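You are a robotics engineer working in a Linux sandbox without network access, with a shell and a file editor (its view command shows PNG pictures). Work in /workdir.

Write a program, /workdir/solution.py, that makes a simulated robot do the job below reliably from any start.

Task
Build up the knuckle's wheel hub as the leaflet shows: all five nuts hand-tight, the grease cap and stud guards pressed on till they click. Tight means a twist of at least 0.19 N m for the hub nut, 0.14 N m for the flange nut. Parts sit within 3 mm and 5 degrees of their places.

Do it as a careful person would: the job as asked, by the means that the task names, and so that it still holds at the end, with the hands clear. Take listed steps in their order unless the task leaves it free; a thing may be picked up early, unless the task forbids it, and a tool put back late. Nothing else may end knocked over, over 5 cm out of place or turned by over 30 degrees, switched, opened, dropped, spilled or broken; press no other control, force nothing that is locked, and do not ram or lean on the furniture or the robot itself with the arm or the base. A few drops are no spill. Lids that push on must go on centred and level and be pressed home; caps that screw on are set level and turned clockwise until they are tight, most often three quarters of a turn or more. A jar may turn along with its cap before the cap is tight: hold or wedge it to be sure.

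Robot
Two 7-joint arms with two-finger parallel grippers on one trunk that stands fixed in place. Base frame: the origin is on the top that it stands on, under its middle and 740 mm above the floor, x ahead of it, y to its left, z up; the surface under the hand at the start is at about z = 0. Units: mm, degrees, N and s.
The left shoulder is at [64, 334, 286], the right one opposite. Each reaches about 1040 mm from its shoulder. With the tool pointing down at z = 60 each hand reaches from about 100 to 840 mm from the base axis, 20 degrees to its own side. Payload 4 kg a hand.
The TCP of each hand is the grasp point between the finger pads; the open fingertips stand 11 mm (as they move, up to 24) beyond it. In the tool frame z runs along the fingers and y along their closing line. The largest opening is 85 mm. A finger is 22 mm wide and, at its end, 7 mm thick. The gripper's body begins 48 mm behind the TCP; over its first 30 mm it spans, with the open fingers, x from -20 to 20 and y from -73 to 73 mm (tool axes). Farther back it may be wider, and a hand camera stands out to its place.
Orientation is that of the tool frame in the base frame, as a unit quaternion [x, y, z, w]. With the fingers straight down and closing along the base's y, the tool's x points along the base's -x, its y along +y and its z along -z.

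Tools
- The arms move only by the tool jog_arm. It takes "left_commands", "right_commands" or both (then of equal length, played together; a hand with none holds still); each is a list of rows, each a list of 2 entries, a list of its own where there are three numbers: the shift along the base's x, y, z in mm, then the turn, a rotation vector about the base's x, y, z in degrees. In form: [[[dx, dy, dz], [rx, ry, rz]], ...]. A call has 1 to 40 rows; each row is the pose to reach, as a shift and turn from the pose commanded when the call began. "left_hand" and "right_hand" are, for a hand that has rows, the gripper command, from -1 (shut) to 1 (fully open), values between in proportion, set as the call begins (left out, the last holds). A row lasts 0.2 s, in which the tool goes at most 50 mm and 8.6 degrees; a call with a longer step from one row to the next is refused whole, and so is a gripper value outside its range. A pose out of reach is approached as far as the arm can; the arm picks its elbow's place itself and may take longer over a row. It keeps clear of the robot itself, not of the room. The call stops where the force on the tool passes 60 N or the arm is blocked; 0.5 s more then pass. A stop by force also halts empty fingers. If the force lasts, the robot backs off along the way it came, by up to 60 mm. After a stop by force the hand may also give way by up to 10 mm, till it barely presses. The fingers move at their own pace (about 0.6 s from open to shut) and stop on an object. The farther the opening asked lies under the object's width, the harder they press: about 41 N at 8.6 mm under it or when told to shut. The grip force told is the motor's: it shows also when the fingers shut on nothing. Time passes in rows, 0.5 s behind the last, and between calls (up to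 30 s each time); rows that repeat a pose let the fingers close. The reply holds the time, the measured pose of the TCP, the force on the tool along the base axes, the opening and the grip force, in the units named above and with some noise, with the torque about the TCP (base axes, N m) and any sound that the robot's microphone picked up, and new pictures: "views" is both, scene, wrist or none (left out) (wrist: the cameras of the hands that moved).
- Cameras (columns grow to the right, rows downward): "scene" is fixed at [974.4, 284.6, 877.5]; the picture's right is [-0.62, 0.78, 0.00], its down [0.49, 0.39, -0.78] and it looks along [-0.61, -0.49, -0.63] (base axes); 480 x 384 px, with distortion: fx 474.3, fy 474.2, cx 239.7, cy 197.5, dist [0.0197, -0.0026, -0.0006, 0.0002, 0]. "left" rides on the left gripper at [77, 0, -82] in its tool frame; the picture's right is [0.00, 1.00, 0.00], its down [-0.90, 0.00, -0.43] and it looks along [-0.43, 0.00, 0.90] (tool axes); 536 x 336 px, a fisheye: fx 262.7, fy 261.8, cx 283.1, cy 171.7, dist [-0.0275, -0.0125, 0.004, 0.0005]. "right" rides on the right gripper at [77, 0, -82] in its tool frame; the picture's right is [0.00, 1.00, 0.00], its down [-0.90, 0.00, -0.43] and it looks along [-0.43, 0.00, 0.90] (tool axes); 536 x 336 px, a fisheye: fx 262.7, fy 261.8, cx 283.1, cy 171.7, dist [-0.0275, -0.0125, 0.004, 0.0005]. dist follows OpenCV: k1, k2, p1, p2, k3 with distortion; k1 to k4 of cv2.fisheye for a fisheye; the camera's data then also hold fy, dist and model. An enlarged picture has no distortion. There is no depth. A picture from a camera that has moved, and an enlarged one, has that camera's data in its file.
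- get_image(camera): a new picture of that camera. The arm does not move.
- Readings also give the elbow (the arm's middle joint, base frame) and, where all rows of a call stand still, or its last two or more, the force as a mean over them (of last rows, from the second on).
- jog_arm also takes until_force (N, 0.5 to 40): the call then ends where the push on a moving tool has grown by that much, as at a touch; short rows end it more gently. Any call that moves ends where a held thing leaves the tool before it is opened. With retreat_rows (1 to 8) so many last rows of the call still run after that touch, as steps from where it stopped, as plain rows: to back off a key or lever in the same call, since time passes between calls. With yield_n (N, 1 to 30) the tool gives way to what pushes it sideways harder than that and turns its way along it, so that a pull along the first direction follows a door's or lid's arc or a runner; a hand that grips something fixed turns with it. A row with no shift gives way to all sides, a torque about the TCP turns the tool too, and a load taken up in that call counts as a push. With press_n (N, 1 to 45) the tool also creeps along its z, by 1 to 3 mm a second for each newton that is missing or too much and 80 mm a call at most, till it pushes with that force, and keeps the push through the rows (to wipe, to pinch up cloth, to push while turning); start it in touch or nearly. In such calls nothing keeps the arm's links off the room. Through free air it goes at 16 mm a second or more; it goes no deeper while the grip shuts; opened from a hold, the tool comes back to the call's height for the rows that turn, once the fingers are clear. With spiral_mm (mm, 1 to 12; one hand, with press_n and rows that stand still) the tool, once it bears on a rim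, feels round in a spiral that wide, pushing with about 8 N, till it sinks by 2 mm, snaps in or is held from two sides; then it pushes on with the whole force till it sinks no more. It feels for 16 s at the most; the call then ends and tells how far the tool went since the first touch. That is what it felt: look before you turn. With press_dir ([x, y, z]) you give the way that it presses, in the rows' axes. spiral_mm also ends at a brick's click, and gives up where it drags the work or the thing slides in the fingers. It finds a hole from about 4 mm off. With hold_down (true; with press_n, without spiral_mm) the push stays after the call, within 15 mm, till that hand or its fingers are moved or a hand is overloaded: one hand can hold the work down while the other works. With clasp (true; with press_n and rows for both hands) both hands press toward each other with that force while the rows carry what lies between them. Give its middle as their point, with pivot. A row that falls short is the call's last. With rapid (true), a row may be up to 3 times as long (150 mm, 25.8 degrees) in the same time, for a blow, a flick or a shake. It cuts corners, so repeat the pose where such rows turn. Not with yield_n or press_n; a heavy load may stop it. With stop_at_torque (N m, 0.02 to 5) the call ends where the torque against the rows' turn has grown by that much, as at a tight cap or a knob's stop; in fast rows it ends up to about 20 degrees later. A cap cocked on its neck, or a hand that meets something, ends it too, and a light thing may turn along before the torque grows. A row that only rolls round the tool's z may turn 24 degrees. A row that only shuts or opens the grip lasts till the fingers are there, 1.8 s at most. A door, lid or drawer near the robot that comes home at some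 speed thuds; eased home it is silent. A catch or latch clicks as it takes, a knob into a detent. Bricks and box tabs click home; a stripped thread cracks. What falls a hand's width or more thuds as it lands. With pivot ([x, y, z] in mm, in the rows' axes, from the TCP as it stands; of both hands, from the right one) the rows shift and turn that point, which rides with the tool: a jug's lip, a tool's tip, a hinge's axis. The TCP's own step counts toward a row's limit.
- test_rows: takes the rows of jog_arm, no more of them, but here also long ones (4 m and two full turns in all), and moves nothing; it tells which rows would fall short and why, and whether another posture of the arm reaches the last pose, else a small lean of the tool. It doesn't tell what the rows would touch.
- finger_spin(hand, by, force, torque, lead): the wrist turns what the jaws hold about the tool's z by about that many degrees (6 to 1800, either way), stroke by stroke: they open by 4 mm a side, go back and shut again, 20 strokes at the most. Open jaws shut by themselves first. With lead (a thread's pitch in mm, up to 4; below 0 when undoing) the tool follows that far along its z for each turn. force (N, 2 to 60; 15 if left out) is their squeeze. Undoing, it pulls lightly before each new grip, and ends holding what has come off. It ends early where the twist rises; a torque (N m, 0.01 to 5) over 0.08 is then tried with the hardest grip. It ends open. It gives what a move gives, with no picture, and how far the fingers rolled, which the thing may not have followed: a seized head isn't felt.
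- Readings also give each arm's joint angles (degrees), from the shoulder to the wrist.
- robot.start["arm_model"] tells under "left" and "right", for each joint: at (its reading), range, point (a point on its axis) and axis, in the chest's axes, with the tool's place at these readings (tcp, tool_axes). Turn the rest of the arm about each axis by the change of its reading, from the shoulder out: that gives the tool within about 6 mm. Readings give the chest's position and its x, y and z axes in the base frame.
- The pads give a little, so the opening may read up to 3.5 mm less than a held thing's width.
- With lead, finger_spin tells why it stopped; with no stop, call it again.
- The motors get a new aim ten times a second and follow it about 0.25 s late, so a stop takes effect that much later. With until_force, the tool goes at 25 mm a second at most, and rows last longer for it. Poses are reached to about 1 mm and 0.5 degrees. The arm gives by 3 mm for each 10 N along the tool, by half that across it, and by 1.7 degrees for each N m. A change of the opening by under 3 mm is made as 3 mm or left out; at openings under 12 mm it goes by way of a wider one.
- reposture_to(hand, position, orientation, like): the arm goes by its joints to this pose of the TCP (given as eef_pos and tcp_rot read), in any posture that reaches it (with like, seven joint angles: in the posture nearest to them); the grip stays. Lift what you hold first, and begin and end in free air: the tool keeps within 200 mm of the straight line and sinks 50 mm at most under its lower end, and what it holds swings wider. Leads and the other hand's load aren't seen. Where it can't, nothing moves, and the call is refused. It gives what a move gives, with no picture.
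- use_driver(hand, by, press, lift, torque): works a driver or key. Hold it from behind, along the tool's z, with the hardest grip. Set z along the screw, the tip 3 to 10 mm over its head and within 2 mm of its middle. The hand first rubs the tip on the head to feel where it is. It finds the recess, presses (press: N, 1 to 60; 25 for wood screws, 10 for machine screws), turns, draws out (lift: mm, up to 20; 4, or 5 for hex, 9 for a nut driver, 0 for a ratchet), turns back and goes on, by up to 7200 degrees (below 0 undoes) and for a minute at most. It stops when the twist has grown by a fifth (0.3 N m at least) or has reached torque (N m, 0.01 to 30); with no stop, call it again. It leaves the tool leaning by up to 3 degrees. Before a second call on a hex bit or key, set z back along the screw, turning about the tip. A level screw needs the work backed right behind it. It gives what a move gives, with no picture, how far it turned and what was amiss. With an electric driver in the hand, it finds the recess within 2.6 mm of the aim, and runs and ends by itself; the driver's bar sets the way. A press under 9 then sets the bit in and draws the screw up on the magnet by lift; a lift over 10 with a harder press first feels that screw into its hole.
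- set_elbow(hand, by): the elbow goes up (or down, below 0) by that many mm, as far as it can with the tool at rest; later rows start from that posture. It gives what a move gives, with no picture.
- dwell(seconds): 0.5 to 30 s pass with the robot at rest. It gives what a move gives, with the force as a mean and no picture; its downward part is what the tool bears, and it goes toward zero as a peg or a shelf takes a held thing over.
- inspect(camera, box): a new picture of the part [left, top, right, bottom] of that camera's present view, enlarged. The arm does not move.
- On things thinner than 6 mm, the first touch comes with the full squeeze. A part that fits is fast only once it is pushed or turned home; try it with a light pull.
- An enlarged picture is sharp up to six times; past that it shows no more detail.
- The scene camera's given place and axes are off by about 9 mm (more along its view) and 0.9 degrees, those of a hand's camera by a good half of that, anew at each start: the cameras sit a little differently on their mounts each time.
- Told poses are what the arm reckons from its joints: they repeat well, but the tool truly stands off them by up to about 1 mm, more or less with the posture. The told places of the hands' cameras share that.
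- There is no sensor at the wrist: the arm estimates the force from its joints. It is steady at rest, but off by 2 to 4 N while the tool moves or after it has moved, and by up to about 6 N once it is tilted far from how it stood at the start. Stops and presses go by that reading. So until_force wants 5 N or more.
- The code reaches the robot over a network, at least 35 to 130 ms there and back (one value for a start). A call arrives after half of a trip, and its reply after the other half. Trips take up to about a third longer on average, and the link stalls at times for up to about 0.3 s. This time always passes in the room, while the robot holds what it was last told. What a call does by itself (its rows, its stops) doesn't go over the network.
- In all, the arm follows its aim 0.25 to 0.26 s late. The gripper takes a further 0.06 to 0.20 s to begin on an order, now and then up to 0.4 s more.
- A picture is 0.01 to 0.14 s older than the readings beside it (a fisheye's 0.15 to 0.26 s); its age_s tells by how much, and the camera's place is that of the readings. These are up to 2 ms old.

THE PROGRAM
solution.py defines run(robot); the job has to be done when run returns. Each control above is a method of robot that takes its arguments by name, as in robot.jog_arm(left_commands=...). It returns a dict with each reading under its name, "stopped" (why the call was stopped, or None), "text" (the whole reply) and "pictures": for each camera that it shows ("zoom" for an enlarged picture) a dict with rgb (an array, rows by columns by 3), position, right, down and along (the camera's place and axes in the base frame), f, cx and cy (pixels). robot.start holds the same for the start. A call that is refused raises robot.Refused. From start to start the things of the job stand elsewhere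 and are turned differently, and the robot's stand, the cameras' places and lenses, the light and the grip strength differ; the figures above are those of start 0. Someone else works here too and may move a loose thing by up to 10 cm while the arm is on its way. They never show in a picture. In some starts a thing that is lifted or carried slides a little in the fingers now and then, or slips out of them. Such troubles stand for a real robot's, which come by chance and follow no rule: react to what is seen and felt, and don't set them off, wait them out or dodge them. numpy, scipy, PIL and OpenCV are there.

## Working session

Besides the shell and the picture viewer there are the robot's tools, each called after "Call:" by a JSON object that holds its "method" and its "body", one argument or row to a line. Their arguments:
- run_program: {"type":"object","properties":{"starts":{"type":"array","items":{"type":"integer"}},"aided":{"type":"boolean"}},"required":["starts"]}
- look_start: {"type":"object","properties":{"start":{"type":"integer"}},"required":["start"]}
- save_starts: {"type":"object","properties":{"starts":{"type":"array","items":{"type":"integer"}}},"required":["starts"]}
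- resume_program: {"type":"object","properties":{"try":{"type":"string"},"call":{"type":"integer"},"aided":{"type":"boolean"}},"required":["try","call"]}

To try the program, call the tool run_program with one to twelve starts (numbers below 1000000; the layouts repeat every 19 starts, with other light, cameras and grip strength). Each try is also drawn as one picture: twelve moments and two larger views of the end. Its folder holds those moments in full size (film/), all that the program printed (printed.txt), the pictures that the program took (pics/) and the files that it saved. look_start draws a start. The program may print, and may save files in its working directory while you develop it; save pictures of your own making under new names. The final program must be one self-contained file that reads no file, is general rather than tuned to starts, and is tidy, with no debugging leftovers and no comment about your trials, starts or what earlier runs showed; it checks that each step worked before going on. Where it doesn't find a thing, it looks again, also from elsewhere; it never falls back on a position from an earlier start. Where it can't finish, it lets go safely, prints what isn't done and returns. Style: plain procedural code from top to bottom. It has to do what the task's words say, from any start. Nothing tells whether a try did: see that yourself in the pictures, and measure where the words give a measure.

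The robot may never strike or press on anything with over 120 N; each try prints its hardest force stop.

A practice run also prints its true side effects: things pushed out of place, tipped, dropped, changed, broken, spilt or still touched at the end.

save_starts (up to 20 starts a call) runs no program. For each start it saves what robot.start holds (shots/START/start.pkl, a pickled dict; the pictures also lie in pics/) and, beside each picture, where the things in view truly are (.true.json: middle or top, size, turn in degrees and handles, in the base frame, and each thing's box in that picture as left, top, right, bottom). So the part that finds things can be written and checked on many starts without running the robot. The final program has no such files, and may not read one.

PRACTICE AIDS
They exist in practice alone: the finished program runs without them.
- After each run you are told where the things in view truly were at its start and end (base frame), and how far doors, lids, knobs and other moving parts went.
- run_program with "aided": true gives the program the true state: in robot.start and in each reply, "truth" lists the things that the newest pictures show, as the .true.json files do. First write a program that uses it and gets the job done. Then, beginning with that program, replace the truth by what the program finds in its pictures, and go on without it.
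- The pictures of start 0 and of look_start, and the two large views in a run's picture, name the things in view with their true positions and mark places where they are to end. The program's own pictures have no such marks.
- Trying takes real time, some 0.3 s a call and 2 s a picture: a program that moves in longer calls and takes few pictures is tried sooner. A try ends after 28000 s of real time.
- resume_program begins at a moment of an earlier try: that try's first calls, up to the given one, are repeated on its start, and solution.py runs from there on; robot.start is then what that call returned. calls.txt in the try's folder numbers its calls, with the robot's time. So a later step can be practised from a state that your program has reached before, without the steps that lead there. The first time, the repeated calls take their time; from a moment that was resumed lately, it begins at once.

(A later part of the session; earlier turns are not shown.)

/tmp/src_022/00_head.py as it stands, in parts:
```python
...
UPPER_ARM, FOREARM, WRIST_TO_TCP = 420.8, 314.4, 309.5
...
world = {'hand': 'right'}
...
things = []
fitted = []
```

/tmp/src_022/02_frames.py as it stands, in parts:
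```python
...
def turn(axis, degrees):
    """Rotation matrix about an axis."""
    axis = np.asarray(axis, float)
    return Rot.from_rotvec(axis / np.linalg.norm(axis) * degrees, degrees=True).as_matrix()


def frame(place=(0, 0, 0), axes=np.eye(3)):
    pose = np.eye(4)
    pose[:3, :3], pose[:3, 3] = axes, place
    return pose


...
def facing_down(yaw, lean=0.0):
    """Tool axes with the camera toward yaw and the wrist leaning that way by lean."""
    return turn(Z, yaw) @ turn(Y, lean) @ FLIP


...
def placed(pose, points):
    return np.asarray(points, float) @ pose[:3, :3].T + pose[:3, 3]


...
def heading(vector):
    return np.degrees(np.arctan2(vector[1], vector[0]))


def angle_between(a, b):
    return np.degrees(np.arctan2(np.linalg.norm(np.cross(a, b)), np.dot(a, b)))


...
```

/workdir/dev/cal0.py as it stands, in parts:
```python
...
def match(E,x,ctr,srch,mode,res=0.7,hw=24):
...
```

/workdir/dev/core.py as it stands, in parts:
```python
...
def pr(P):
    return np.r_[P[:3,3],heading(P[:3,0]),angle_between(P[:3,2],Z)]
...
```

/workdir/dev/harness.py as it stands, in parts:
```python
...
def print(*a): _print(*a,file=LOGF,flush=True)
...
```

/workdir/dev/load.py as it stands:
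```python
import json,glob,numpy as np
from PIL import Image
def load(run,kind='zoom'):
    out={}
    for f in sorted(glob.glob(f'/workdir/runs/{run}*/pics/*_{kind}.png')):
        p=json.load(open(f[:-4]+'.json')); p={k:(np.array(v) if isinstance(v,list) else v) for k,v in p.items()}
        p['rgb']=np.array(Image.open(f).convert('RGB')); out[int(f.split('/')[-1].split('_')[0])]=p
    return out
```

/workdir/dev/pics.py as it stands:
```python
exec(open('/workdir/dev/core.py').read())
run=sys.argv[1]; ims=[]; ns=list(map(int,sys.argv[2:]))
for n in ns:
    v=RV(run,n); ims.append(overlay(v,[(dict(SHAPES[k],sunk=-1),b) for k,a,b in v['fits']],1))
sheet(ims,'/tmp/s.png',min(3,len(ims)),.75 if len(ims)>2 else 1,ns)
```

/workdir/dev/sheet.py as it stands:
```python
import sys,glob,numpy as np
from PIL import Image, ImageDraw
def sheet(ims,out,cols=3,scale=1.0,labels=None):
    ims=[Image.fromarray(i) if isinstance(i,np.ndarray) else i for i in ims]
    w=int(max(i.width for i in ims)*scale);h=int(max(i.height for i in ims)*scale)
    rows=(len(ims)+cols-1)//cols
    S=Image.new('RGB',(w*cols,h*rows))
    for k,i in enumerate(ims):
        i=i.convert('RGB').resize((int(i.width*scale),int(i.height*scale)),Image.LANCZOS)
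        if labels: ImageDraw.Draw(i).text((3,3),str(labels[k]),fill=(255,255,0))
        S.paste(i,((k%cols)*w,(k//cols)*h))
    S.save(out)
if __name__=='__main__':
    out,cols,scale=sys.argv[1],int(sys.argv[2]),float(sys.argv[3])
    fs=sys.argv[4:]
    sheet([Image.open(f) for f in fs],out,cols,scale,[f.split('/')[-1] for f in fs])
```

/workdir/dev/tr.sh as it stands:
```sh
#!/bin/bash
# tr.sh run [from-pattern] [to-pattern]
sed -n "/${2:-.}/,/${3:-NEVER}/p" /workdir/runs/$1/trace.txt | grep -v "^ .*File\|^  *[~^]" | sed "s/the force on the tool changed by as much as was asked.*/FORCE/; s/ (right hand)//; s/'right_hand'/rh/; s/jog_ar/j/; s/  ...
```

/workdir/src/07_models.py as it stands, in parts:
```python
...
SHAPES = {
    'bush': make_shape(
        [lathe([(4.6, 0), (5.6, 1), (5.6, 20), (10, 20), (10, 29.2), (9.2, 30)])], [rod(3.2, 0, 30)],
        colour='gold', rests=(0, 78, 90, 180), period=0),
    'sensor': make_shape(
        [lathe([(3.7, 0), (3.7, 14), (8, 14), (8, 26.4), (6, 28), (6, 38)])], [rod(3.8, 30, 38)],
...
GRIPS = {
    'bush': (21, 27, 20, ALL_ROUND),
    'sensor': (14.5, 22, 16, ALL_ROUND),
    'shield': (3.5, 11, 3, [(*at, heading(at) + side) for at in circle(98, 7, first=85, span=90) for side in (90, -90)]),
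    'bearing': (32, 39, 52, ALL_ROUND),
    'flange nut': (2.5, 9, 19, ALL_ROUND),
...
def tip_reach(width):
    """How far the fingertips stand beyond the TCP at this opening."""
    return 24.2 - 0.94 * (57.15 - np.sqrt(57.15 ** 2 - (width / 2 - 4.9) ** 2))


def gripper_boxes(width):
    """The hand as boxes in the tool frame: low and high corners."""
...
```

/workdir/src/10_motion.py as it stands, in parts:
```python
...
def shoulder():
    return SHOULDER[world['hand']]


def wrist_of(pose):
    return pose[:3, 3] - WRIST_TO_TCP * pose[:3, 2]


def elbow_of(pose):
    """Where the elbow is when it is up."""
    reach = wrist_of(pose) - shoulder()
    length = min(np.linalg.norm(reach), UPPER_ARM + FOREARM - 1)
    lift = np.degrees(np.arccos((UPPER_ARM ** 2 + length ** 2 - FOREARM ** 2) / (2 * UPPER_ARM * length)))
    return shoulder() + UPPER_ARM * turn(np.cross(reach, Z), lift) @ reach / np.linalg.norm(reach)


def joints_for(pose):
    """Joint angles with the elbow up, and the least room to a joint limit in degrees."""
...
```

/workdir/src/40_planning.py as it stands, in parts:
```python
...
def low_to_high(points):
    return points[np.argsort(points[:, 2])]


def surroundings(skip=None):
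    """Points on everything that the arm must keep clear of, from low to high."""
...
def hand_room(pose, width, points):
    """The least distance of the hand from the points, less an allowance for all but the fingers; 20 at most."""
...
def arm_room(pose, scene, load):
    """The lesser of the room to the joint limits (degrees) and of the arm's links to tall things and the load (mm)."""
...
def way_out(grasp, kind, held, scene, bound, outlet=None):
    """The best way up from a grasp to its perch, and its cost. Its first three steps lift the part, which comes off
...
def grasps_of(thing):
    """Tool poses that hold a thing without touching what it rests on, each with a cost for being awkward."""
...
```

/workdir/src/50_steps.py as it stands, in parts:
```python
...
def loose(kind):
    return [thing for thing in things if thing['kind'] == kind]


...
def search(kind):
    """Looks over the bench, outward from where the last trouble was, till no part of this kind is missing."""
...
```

View /tmp/s.png

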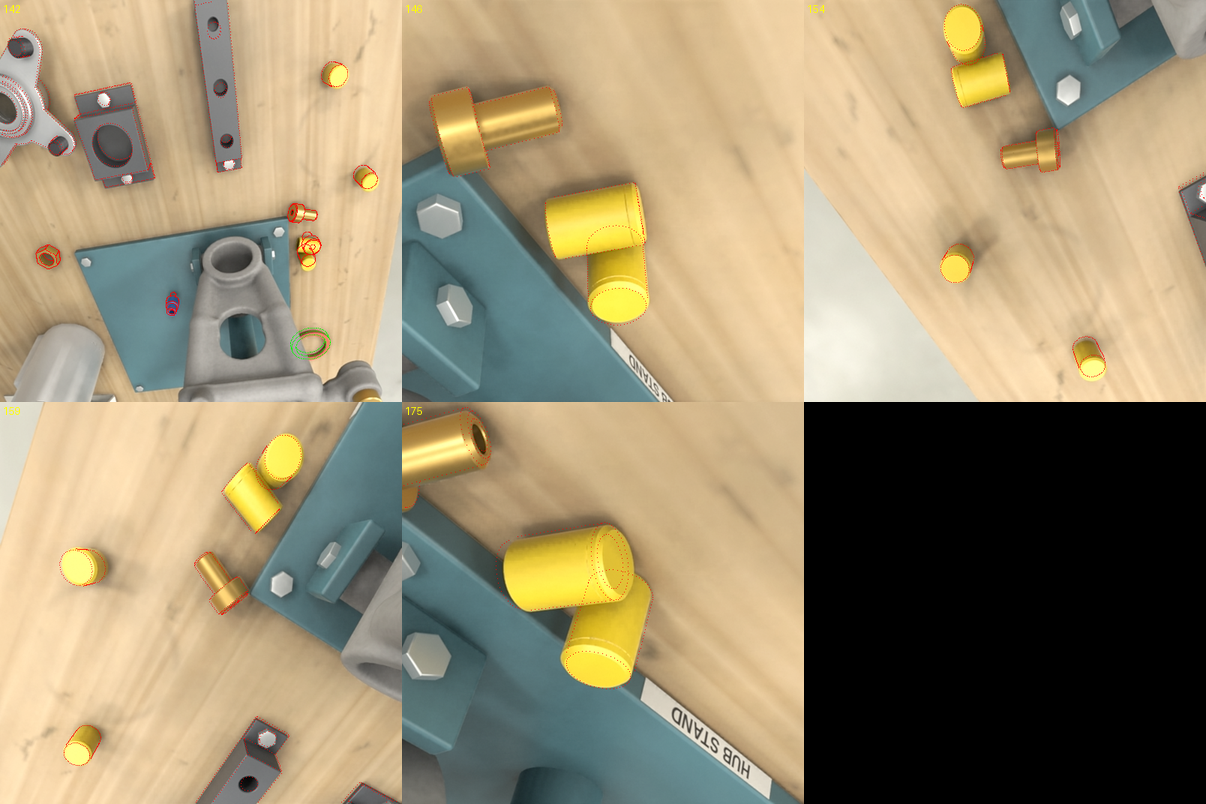

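```bash
cd /workdir; cat > /tmp/g1.py <<'E'
exec(open('/workdir/dev/core.py').read())
import collections
def load_cp(run,k=99):
    s=pickle.load(open(f'/workdir/runs/{run}/cp{k:02d}.pkl','rb')); world.update(s['world']); things[:]=s['things']; fitted[:]=s['fitted']; world['tried']=[]
def why(t,hand):
    world['hand']=hand; sc=surroundings(t); c=collections.Counter(); kind=t['kind']; w=GRIPS[kind][2]+10; best=[]
    for cost,g in grasps_of(t):
        if joints_for(g)[1]<4: c['joints']+=1; continue
        held=np.linalg.inv(g)@t['pose']; own=low_to_high(placed(t['pose'],SHAPES[kind]['skin']))
        if hand_room(g,w,own)<=.3: c['own']+=1; continue
        hr=hand_room(g,w,sc['points']); ar=arm_room(g,sc,None)
        if hr<1: c['hand']+=1; continue
        if ar<1: c['arm']+=1; continue
        way,tc=way_out(g,kind,held,sc,30)
        c['way' if way is None else 'ok']+=1; best.append((round(hr,1),round(ar,1),round(cost,1),round(angle_between(g[:3,2],-Z)),round(heading(-g[:3,2])),way is not None))
    print(hand,dict(c),sorted(best,reverse=True)[:6]); world['hand']='right'
if __name__=='__main__':
  for run,kind in (('025_start19','bush'),('025_start57','sensor'),('025_start38','sensor'),('025_start0','bush')):
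    load_cp(run); t=loose(kind)[0]; print(run,pr(t['pose']),t['pose'][:3,2],world['knuckle'][:3,3])
    for h in ('right','left'): why(t,h)
E
export OMP_NUM_THREADS=1 OPENBLAS_NUM_THREADS=1; time python3 /tmp/g1.py; dev/tr.sh 025_start38 "=== step 2" | grep -v "^[0-9]* \(repost\|set_el\|look\)" | cut -c1-150 | tail -48
```

```text
141 j 3 t257 [459. -367.2 430.8] F [0.2 -0.7 1.1] op 27.6 0 q3 18 
144 j 5 t272 [138.4 -116.1 340.1] F [1.6 0.5 0.2] op 27.6 0 q3 -12 
146 j 4 t273 [170.4 -83.1 431.] F [0.6 -0.2 0.8] op 27.6 0 q3 -2 
148 j 4 t278 [190.1 -270.2 400.4] F [0.1 0.4 1.1] op 27.6 0 q3 0 
150 j 3 t282 [285. -219.4 429.8] F [-0.2 -0.5 0.8] op 27.6 0 q3 0 
Going on after trouble with the sensor: there is no way to grasp the sensor
152 j 5 t317 [137.9 -117.5 340.9] F [1.1 1.2 1.2] op 27.6 0 q3 -12 
154 j 4 t318 [170.5 -82.1 430.6] F [-0.4 1.3 -0.6] op 27.6 0 q3 -3 
156 j 4 t323 [190. -269.6 400.3] F [1.4 0.5 0.8] op 27.6 0 q3 -1 
 GONE sensor [232.3 -257.2 9.9]
 NEW sensor [230.1 -259.1 9.8] tilt 0 s 1.81
158 j 3 t327 [284.7 -219.6 429.9] F [0.1 -0.6 0.9] op 27.6 0 q3 -1 
160 j 5 t340 [138.8 -117.3 340.4] F [0.9 0. 1.5] op 27.6 0 q3 -16 
162 j 4 t341 [170.4 -81.6 430.1] F [-0.8 0. 0.6] op 27.6 0 q3 -1 
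164 j 4 t346 [190. -270.3 400.8] F [0.3 0.8 1.] op 27.6 0 q3 -1 
166 j 3 t350 [285.2 -219.5 429.8] F [-1.1 -0.1 0.7] op 27.6 0 q3 -1 
Going on after trouble with the sensor: there is no way to grasp the sensor
168 j 5 t384 [137.6 -117.3 340.3] F [0.2 0.7 0.1] op 27.6 0 q3 -12 
170 j 4 t386 [171.1 -81.4 430.5] F [-0.9 -0.7 1.] op 27.6 0 q3 -3 
172 j 4 t390 [190. -270.1 400.3] F [1.3 0.6 0.7] op 27.6 0 q3 -1 
174 j 3 t394 [284.6 -219.7 430.2] F [-0.1 0.3 1.] op 27.6 0 q3 -1 
179 j L22 {'left_hand': -0.39} t435 [220.4 -254. 70.7] F [-0.2 0.5 -0.9] op 26.4 0 q3 4 
180 j L2 t436 [220.8 -252.4 71.2] F [-0.4 -0.9 -1.5] op 26.4 0 q3 5 
181 j L3 {'until_force': 14} t437 [220.3 -253.1 50.6] F [0.1 0.5 -0.5] op 26.4 0 q3 6 
182 j L1 {'left_hand': -1.0} t438 [220.2 -253. 50.7] F [0.1 0.8 -0.1] op 16.1 36 q3 6 
183 j L3 t440 [220.3 -253.8 81.2] F [0.9 -2.5 -1.9] op 16.1 36 q3 5 
184 j L17 t444 [301.7 -54.4 127.9] F [-0.1 -1.3 0.4] op 16.1 35 q3 8 
185 j L6 t446 [336.4 9.4 115.5] F [-1.8 -1.8 -0.3] op 16.1 36 q3 16 
186 j L7 t448 [378.2 85.2 97.2] F [-3.5 -2.2 0.5] op 16.1 36 q3 26 
188 j L8 t451 [419.2 159.4 70.7] F [-1.9 -0.8 -0.4] op 16.1 36 q3 27 
189 j L8 {'until_force': 8} t454 [419.6 159.8 41.] F [-2.3 -0.8 2.2] op 16.1 36 q3 27 stopped in row 8 (left hand): FORCE
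190 j L1 {'left_hand': -0.44} t454 [419.6 159.8 40.9] F [-2.5 -0.8 1.4] op 24.7 0 q3 27 
192 j L21 t460 [480.8 120. 429.7] F [-2.2 -0.2 -1.4] op 24.7 0 q3 23 
 PICK sensor [410.4 165.2 0.2] yaw -179.9 axis [-0.1 -0.1] tilt 0 slant 0 askew 0
197 j 16 {rh: -0.39} t477 [397.3 146.6 129.9] F [0.2 0. 0.7] op 27.6 0 q3 -2 
 TRUTH speed sensor [423.0, 191.0, 8.0] 152.0 90 [-1.0, 18.0]
 GONE sensor [410.4 165.2 0.2]
 NEW sensor [414.9 174.8 9.3] tilt 90 s 1.58
Going on after trouble with the sensor: the sensor is no longer where it was
Traceback (most recent call last):
RuntimeError: the sensor could not be fitted

at))
 raise RuntimeError(f'the {kind} could not be fitted')
RuntimeError: the sensor could not be fitted
Traceback (most recent call last):
  File "/tmp/g1.py", line 19, in <module>
    load_cp(run); t=loose(kind)[0]; print(run,pr(t['pose']),t['pose'][:3,2],world['knuckle'][:3,3])
    ~~~~~~~^^^^^
  File "/tmp/g1.py", line 4, in load_cp
    s=pickle.load(open(f'/workdir/runs/{run}/cp{k:02d}.pkl','rb')); world.update(s['world']); things[:]=s['things']; fitted[:]=s['fitted']; world['tried']=[]
                  ~~~~^^^^^^^^^^^^^^^^^^^^^^^^^^^^^^^^^^^^^^^^^^^
FileNotFoundError: [Errno 2] No such file or directory: '/workdir/runs/025_start19/cp99.pkl'

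real	0m1.595s
user	0m1.308s
sys	0m0.272s
```

```bash
cd /workdir; cat > /tmp/g2.py <<'E'
exec(open('/tmp/g1.py').read().split("if __name__")[0])
def from_views(run,n):
    v=[v for v in pickle.load(open(f'/workdir/runs/{run}/views.pkl','rb')) if v['n']<=n and len(v['fits'])>5][-1]
    things[:]=[dict(kind=k,pose=p,score=1.5,sharpness=0) for k,p,_ in v['fits']]
if __name__=='__main__':
  for run,k,n,kind in (('025_start19',1,230,'bush'),('025_start57',2,999,'sensor'),('025_start38',2,150,'sensor'),('025_start38',2,175,'sensor'),('025_start0',1,999,'bush')):
    load_cp(run,k); from_views(run,n); t=loose(kind)[0]; print(run,pr(t['pose']),t['pose'][:3,2],world['knuckle'][:3,3])
    for h in ('right','left'): why(t,h)
E
export OMP_NUM_THREADS=1 OPENBLAS_NUM_THREADS=1; time python3 /tmp/g2.py
```

```text
025_start19 [ 416.86 -178.09    6.01  174.91   78.16] [-0.91  0.36  0.21] [ 314.78 -299.84   -0.05]
right {'own': 27, 'hand': 130, 'joints': 167} []
left {'joints': 168, 'hand': 156} []
025_start57 [ 231.67 -256.65   10.07    0.      0.01] [-0. -0.  1.] [ 315.08 -299.85   -0.06]
right {'joints': 3790, 'hand': 1127, 'own': 240, 'arm': 27} []
left {'hand': 2888, 'arm': 71, 'joints': 2134, 'own': 90, 'way': 1} [(np.float64(3.4), np.float64(3.4), np.float64(3.2), 25, 150, False)]
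025_start38 [ 232.29 -257.22    9.89   -0.      0.01] [0. 0. 1.] [ 314.84 -299.99    0.03]
right {'joints': 3784, 'hand': 1136, 'own': 240, 'arm': 24} []
left {'hand': 2892, 'arm': 66, 'joints': 2135, 'own': 90, 'way': 1} [(np.float64(2.4), np.float64(3.8), np.float64(3.2), 25, 150, False)]
025_start38 [ 229.53 -258.29    9.93   -0.      0.01] [0. 0. 1.] [ 314.84 -299.99    0.03]
right {'joints': 3827, 'hand': 1092, 'own': 240, 'arm': 25} []
left {'hand': 2889, 'arm': 64, 'joints': 2139, 'own': 90, 'way': 1, 'ok': 1} [(np.float64(5.0), np.float64(2.0), np.float64(3.2), 25, 150, True), (np.float64(1.4), np.float64(3.3), np.float64(3.2), 25, 150, False)]
025_start0 [213.14 -63.9   31.6  180.   179.89] [ 0.  0. -1.] [ 314.91 -300.25   -0.01]
right {'joints': 899, 'hand': 837, 'own': 208} []
left {'hand': 1151, 'own': 170, 'joints': 623} []
real	0m52.409s
user	0m52.130s
sys	0m0.251s
```

```bash
cd /workdir; cat > /tmp/g3.py <<'E'
exec(open('/tmp/g2.py').read().split("if __name__")[0])
load_cp('025_start57',2); from_views('025_start57',999); t=loose('sensor')[0]
for hand in ('left','right'):
  world['hand']=hand; sc=surroundings(t)
  for cant in (0,12,-12,24,-24,36,-36):
    res=[]
    for yaw in range(0,360,5):
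      for lean in range(-60,61,5):
        axes=facing_down(yaw,lean)
        pads=t['pose']@frame([0,0,16+11*(abs(axes[2,2])+abs(axes[2,0]))+3*abs(cant)/12],axes@turn(X,cant)); g=pads@frame((11-tip_reach(16))*Z)
        if joints_for(g)[1]<4: continue
        hr=hand_room(g,26,sc['points'])
        if hr<-3: continue
        ar=arm_room(g,sc,None); res.append((round(min(hr,ar),1),round(hr,1),round(ar,1),yaw,lean))
    print(hand,cant,sum(r[0]>1 for r in res),[tuple(map(float,r)) for r in sorted(res,reverse=True)[:3]])
E
export OMP_NUM_THREADS=1 OPENBLAS_NUM_THREADS=1; time python3 /tmp/g3.py; python3 dev/pics.py 025_start57 145 149
```

```text
Traceback (most recent call last):
  File "/tmp/g3.py", line 1, in <module>
    exec(open('/tmp/g2.py').read().split("if __name__")[0])
    ~~~~^^^^^^^^^^^^^^^^^^^^^^^^^^^^^^^^^^^^^^^^^^^^^^^^^^^
  File "<string>", line 1
    exec(open('/tmp/g1.py').read().split("
                                         ^
SyntaxError: unterminated string literal (detected at line 1)

real	0m0.040s
user	0m0.021s
sys	0m0.017s
Traceback (most recent call last):
  File "/workdir/dev/pics.py", line 4, in <module>
    v=RV(run,n); ims.append(overlay(v,[(dict(SHAPES[k],sunk=-1),b) for k,a,b in v['fits']],1))
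  File "<string>", line 93, in RV
IndexError: list index out of range
```

View /workdir/start0/pics/000_scene.png

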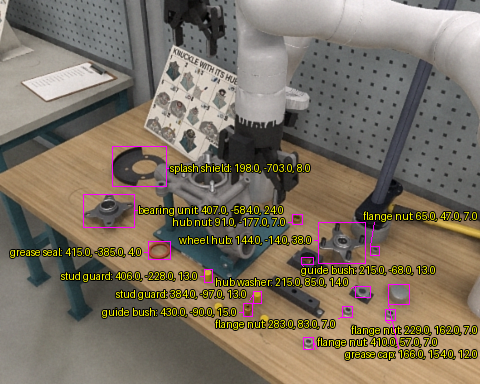

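```bash
cd /workdir; cat > /tmp/g.py <<'E'
exec(open('/workdir/dev/core.py').read())
import collections
def load_cp(run,k=99):
    s=pickle.load(open(f'/workdir/runs/{run}/cp{k:02d}.pkl','rb')); world.update(s['world']); things[:]=s['things']; fitted[:]=s['fitted']; world['tried']=[]
def from_views(run,n):
    v=[v for v in pickle.load(open(f'/workdir/runs/{run}/views.pkl','rb')) if v['n']<=n and len(v['fits'])>5][-1]
    things[:]=[dict(kind=k,pose=p,score=1.5,sharpness=0) for k,p,_ in v['fits']]
E
sed -i "1s#.*#exec(open('/tmp/g.py').read())#" /tmp/g3.py
export OMP_NUM_THREADS=1 OPENBLAS_NUM_THREADS=1; time python3 /tmp/g3.py; grep look runs/025_start57/trace.txt | tail -4
```

```text
left 0 0 [(0.8, 0.8, 1.7, 155.0, 25.0), (-0.4, -0.4, 6.0, 150.0, 25.0), (-1.9, 2.0, -1.9, 160.0, 25.0)]
left 12 3 [(4.2, 4.9, 4.2, 160.0, 30.0), (2.2, 2.2, 5.8, 170.0, 25.0), (1.6, 1.6, 3.3, 155.0, 30.0)]
left -12 0 [(-19.8, -2.4, -19.8, 135.0, 30.0), (-23.3, 0.6, -23.3, 140.0, 30.0), (-25.3, -2.0, -25.3, 130.0, 35.0)]
left 24 3 [(5.2, 8.1, 5.2, 180.0, 25.0), (5.1, 5.1, 6.0, 190.0, 20.0), (2.6, 2.6, 3.7, 185.0, 20.0)]
left -24 0 [(-37.7, -2.0, -37.7, 120.0, 30.0), (-39.8, -2.8, -39.8, 10.0, -35.0), (-40.4, -1.1, -40.4, 115.0, 35.0)]
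left 36 0 [(-9.4, 1.4, -9.4, 215.0, 10.0), (-14.6, 4.1, -14.6, 210.0, 15.0), (-28.2, 1.2, -28.2, 210.0, 20.0)]
left -36 0 [(-9.4, 1.4, -9.4, 35.0, -10.0), (-14.6, -1.1, -14.6, 30.0, -15.0), (-17.5, -0.1, -17.5, 40.0, -10.0)]
right 0 0 [(-5.5, -2.0, -5.5, 125.0, 55.0), (-12.1, 0.0, -12.1, 310.0, -50.0), (-12.1, 0.0, -12.1, 130.0, 50.0)]
right 12 0 [(0.9, 0.9, 4.5, 140.0, 50.0), (-1.7, -1.7, 9.5, 135.0, 55.0), (-2.5, -2.5, 2.3, 140.0, 45.0)]
right -12 0 [(-11.9, -2.5, -11.9, 110.0, 60.0), (-26.1, -1.7, -26.1, 115.0, 55.0), (-33.2, -2.4, -33.2, 115.0, 60.0)]
right 24 4 [(4.5, 6.6, 4.5, 155.0, 45.0), (3.4, 4.0, 3.4, 155.0, 40.0), (1.5, 1.5, 8.6, 150.0, 50.0)]
right -24 0 [(0.6, 0.6, 1.6, 330.0, -55.0), (-22.8, 1.2, -22.8, 340.0, -50.0), (-27.4, -1.8, -27.4, 100.0, 55.0)]
right 36 11 [(6.3, 6.7, 6.3, 170.0, 40.0), (6.0, 6.1, 6.0, 170.0, 35.0), (5.2, 5.2, 6.1, 170.0, 30.0)]
right -36 0 [(1.0, 2.7, 1.0, 345.0, -50.0), (-1.4, -1.4, 7.6, 340.0, -55.0), (-2.0, -2.0, 13.0, 340.0, -50.0)]
150 look
154 look
158 look
162 look
real	0m27.182s
user	0m27.002s
sys	0m0.172s
```

```bash
cd /workdir; cat > /tmp/g4.py <<'E'
exec(open('/tmp/g.py').read())
load_cp('025_start57',2); from_views('025_start57',999); t=loose('sensor')[0]
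def parts(g,width,sc):
    local=(sc['points']-g[:3,3])@g[:3,:3]; out=[]
    m=(local[:,2]<-95)&(local[:,2]>-WRIST_TO_TCP); d=np.hypot(*local[m,:2].T)-48; out.append((d.min(),'cyl',sc['points'][m][d.argmin()],local[m][d.argmin()]))
    for i,(low,high) in enumerate(gripper_boxes(width)):
        d=np.linalg.norm(np.maximum(np.maximum(low-local,local-high),0),axis=1); out.append((d.min(),i,sc['points'][d.argmin()],local[d.argmin()]))
    elbow=elbow_of(g); links=np.vstack([np.linspace(shoulder(),elbow,14)[3:],np.linspace(elbow,wrist_of(g),12)]); d,i=sc['tall'].query(links); out.append((d.min()-56,'link%d'%d.argmin(),sc['tall'].data[i[d.argmin()]],joints_for(g)[0]))
    return sorted(out,key=lambda o:o[0])[:4]
for hand,L_ in (('left',[(150,25),(165,25),(135,30),(180,20),(165,20)]),('right',[(135,50),(120,55),(150,45)])):
  world['hand']=hand; sc=surroundings(t)
  for yaw,lean in L_:
    axes=facing_down(yaw,lean); g=t['pose']@frame([0,0,16+11*(abs(axes[2,2])+abs(axes[2,0]))],axes)@frame((11-tip_reach(16))*Z)
    print(hand,yaw,lean,round(joints_for(g)[1]))
    for o in parts(g,26,sc): print('    %.1f'%o[0],o[1],o[2].round(),o[3].round())
E
export OMP_NUM_THREADS=1 OPENBLAS_NUM_THREADS=1; time python3 /tmp/g4.py; python3 dev/pics.py 025_start57 150 154 158 162
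```

```text
left 150 25 21
    3.6 11 [ 253. -245.  150.] [-57.  20. -81.]
    5.2 8 [ 268. -194.   99.] [-25.  73. -40.]
    6.0 link12 [ 32.   0. 546.] [84. 48.  0. 90. 39. 33. 94.]
    7.7 6 [ 267. -208.   80.] [-22.  60. -20.]
left 165 25 31
    -11.7 link22 [  86. -263.  340.] [86. 51.  0. 83. 36. 43. 83.]
    -2.4 cyl [  84. -264.  330.] [   5.  -45. -309.]
    5.8 13 [  96. -276.  194.] [  49.  -54. -179.]
    7.6 11 [ 253. -242.  150.] [-62.  19. -79.]
left 135 30 8
    0.0 6 [ 267. -214.   80.] [-15.  55. -23.]
    0.0 8 [ 268. -194.   93.] [-10.  70. -42.]
    5.8 10 [ 260. -215.  104.] [-23.  49. -46.]
    8.0 11 [ 253. -242.  150.] [-59.  25. -79.]
left 180 20 41
    -32.2 link22 [ 106. -275.  340.] [84. 54.  0. 73. 25. 53. 81.]
    -19.6 cyl [ 104. -276.  330.] [  21.  -19. -303.]
    0.0 11 [ 249. -269.  150.] [-53. -12. -84.]
    0.0 13 [ 104. -304.  166.] [  77.  -47. -149.]
left 165 20 32
    -7.0 link22 [ 100. -270.  340.] [83. 51.  0. 81. 27. 44. 93.]
    0.0 11 [ 252. -248.  150.] [-54.  13. -84.]
    2.4 cyl [ 106. -275.  340.] [   7.  -50. -308.]
    3.2 13 [  84. -268.  198.] [  77.  -49. -183.]
right 135 50 1
    -31.7 link10 [ 32.  -4. 550.] [ 91.  50.   0. 144.  55.  41. -15.]
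    8.5 6 [ 267. -208.   80.] [-23.  60. -19.]
    9.0 2 [ 257. -232.   35.] [ 4. 36. 17.]
    9.7 8 [ 268. -194.   93.] [-28.  70. -35.]
right 120 55 12
    0.0 8 [ 268. -194.   84.] [-15.  63. -41.]
    1.0 6 [ 267. -204.   80.] [-16.  57. -31.]
    7.8 13 [177. -55.  76.] [  88.   53. -172.]
    7.9 2 [ 257. -232.   35.] [10. 34.  9.]
right 150 45 -90Traceback (most recent call last):
  File "/tmp/g4.py", line 15, in <module>
    for o in parts(g,26,sc): print('    %.1f'%o[0],o[1],o[2].round(),o[3].round())
                                                                     ^^^^^^^^^^
AttributeError: 'NoneType' object has no attribute 'round'

real	0m1.865s
user	0m1.555s
sys	0m0.265s
```

View /tmp/s.png

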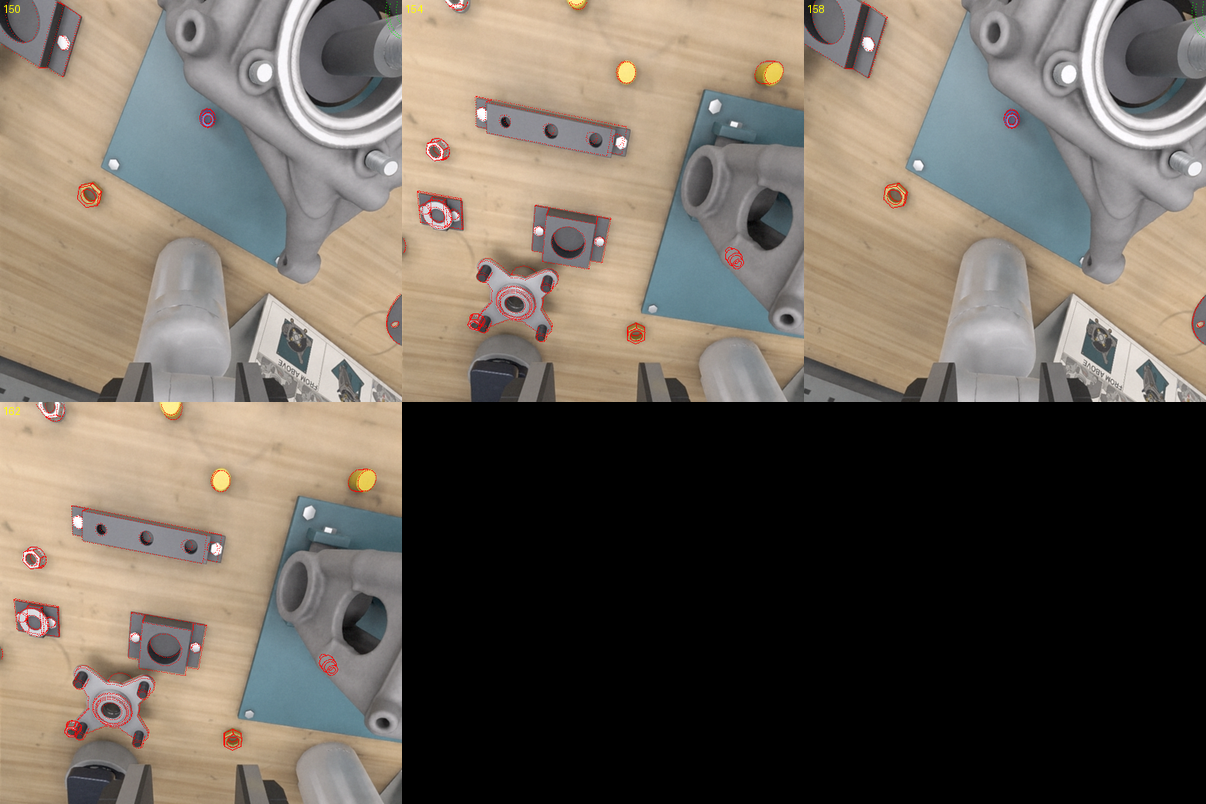

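```bash
cd /workdir; for r in runs/0{19,20,21,22,23,24,25}_*; do [ -f $r/trace.txt ] || continue; python3 - $r <<'E'
import sys,re
L=open(sys.argv[1]+'/trace.txt').read().split('\n'); picks=sum('PICK' in l for l in L); out=[]
for i,l in enumerate(L):
    if l.startswith('Going on') and ('left the tool' in l or 'slipped' in l):
        kind=re.search('with the (.*?):',l)[1]; j=max(k for k in range(i) if re.match(r'\d+ jog',L[k]))
        pos=re.search(r't\d+ \[(.*?)\]',L[j])[1].split(); tr=next((x for x in L[i:i+25] if 'TRUTH' in x),'')
        out.append(f"{kind}@({','.join(str(round(float(p))) for p in pos)})"+(' ->'+re.search(r'\[.*?\]',tr)[0] if tr else ''))
print(sys.argv[1][5:],picks,out)
E
done
```

```text
019_start6 0 []
020_start20 19 []
020_start21 8 []
020_start22 17 []
020_start23 17 []
020_start24 18 ['bush@(469,-143,76) ->[405.0, -234.0, 249.0]']
020_start26 17 []
020_start27 18 []
020_start28 17 []
020_start30 17 ['sensor@(264,-191,282)']
020_start31 15 []
021_start21 29 ['seal@(372,-507,154) ->[314.0, -200.0, 303.0]', 'hub nut@(51,85,58)', 'hub nut@(50,85,58)', 'hub nut@(256,-116,315) ->[315.0, -197.0, 309.0]', 'guard@(272,-34,261)']
021_start24 21 []
021_start30 19 ['bush@(383,8,76) ->[375.0, 15.0, 9.0]', 'flange nut@(350,143,113)', 'hub@(286,-90,78) ->[261.0, -128.0, 36.0]']
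021_start31 27 ['flange nut@(174,-102,166) ->[172.0, 16.0, 9.0]', 'hub@(323,-613,91) ->[363.0, -588.0, 34.0]', 'hub@(353,-581,88) ->[379.0, -556.0, 34.0]', 'hub@(385,-610,105) ->[366.0, -474.0, 38.0]']
022_start39 22 []
022_start40 19 []
022_start41 23 []
022_start42 19 []
022_start43 19 []
022_start44 18 []
022_start45 21 ['guard@(248,9,59) ->[299.0, -93.0, 344.0]']
022_start46 21 []
022_start47 28 ['washer@(259,-87,214) ->[268.0, -106.0, 2.0]']
022_start49 21 []
022_start50 7 ['bush@(354,-134,77) ->[361.0, -142.0, 9.0]', 'bush@(427,230,56) ->[428.0, 259.0, 9.0]']
022_start51 19 []
024_start0 0 []
024_start19 0 []
024_start38 0 []
024_start54 1 []
024_start55 1 []
024_start57 0 []
025_start0 3 ['bush@(220,-65,93) ->[213.0, -65.0, 19.0]']
025_start19 16 ['bush@(374,-94,200) ->[402.0, -173.0, 9.0]']
025_start38 3 []
025_start54 2 []
025_start55 1 []
025_start56 1 []
025_start57 2 []
```

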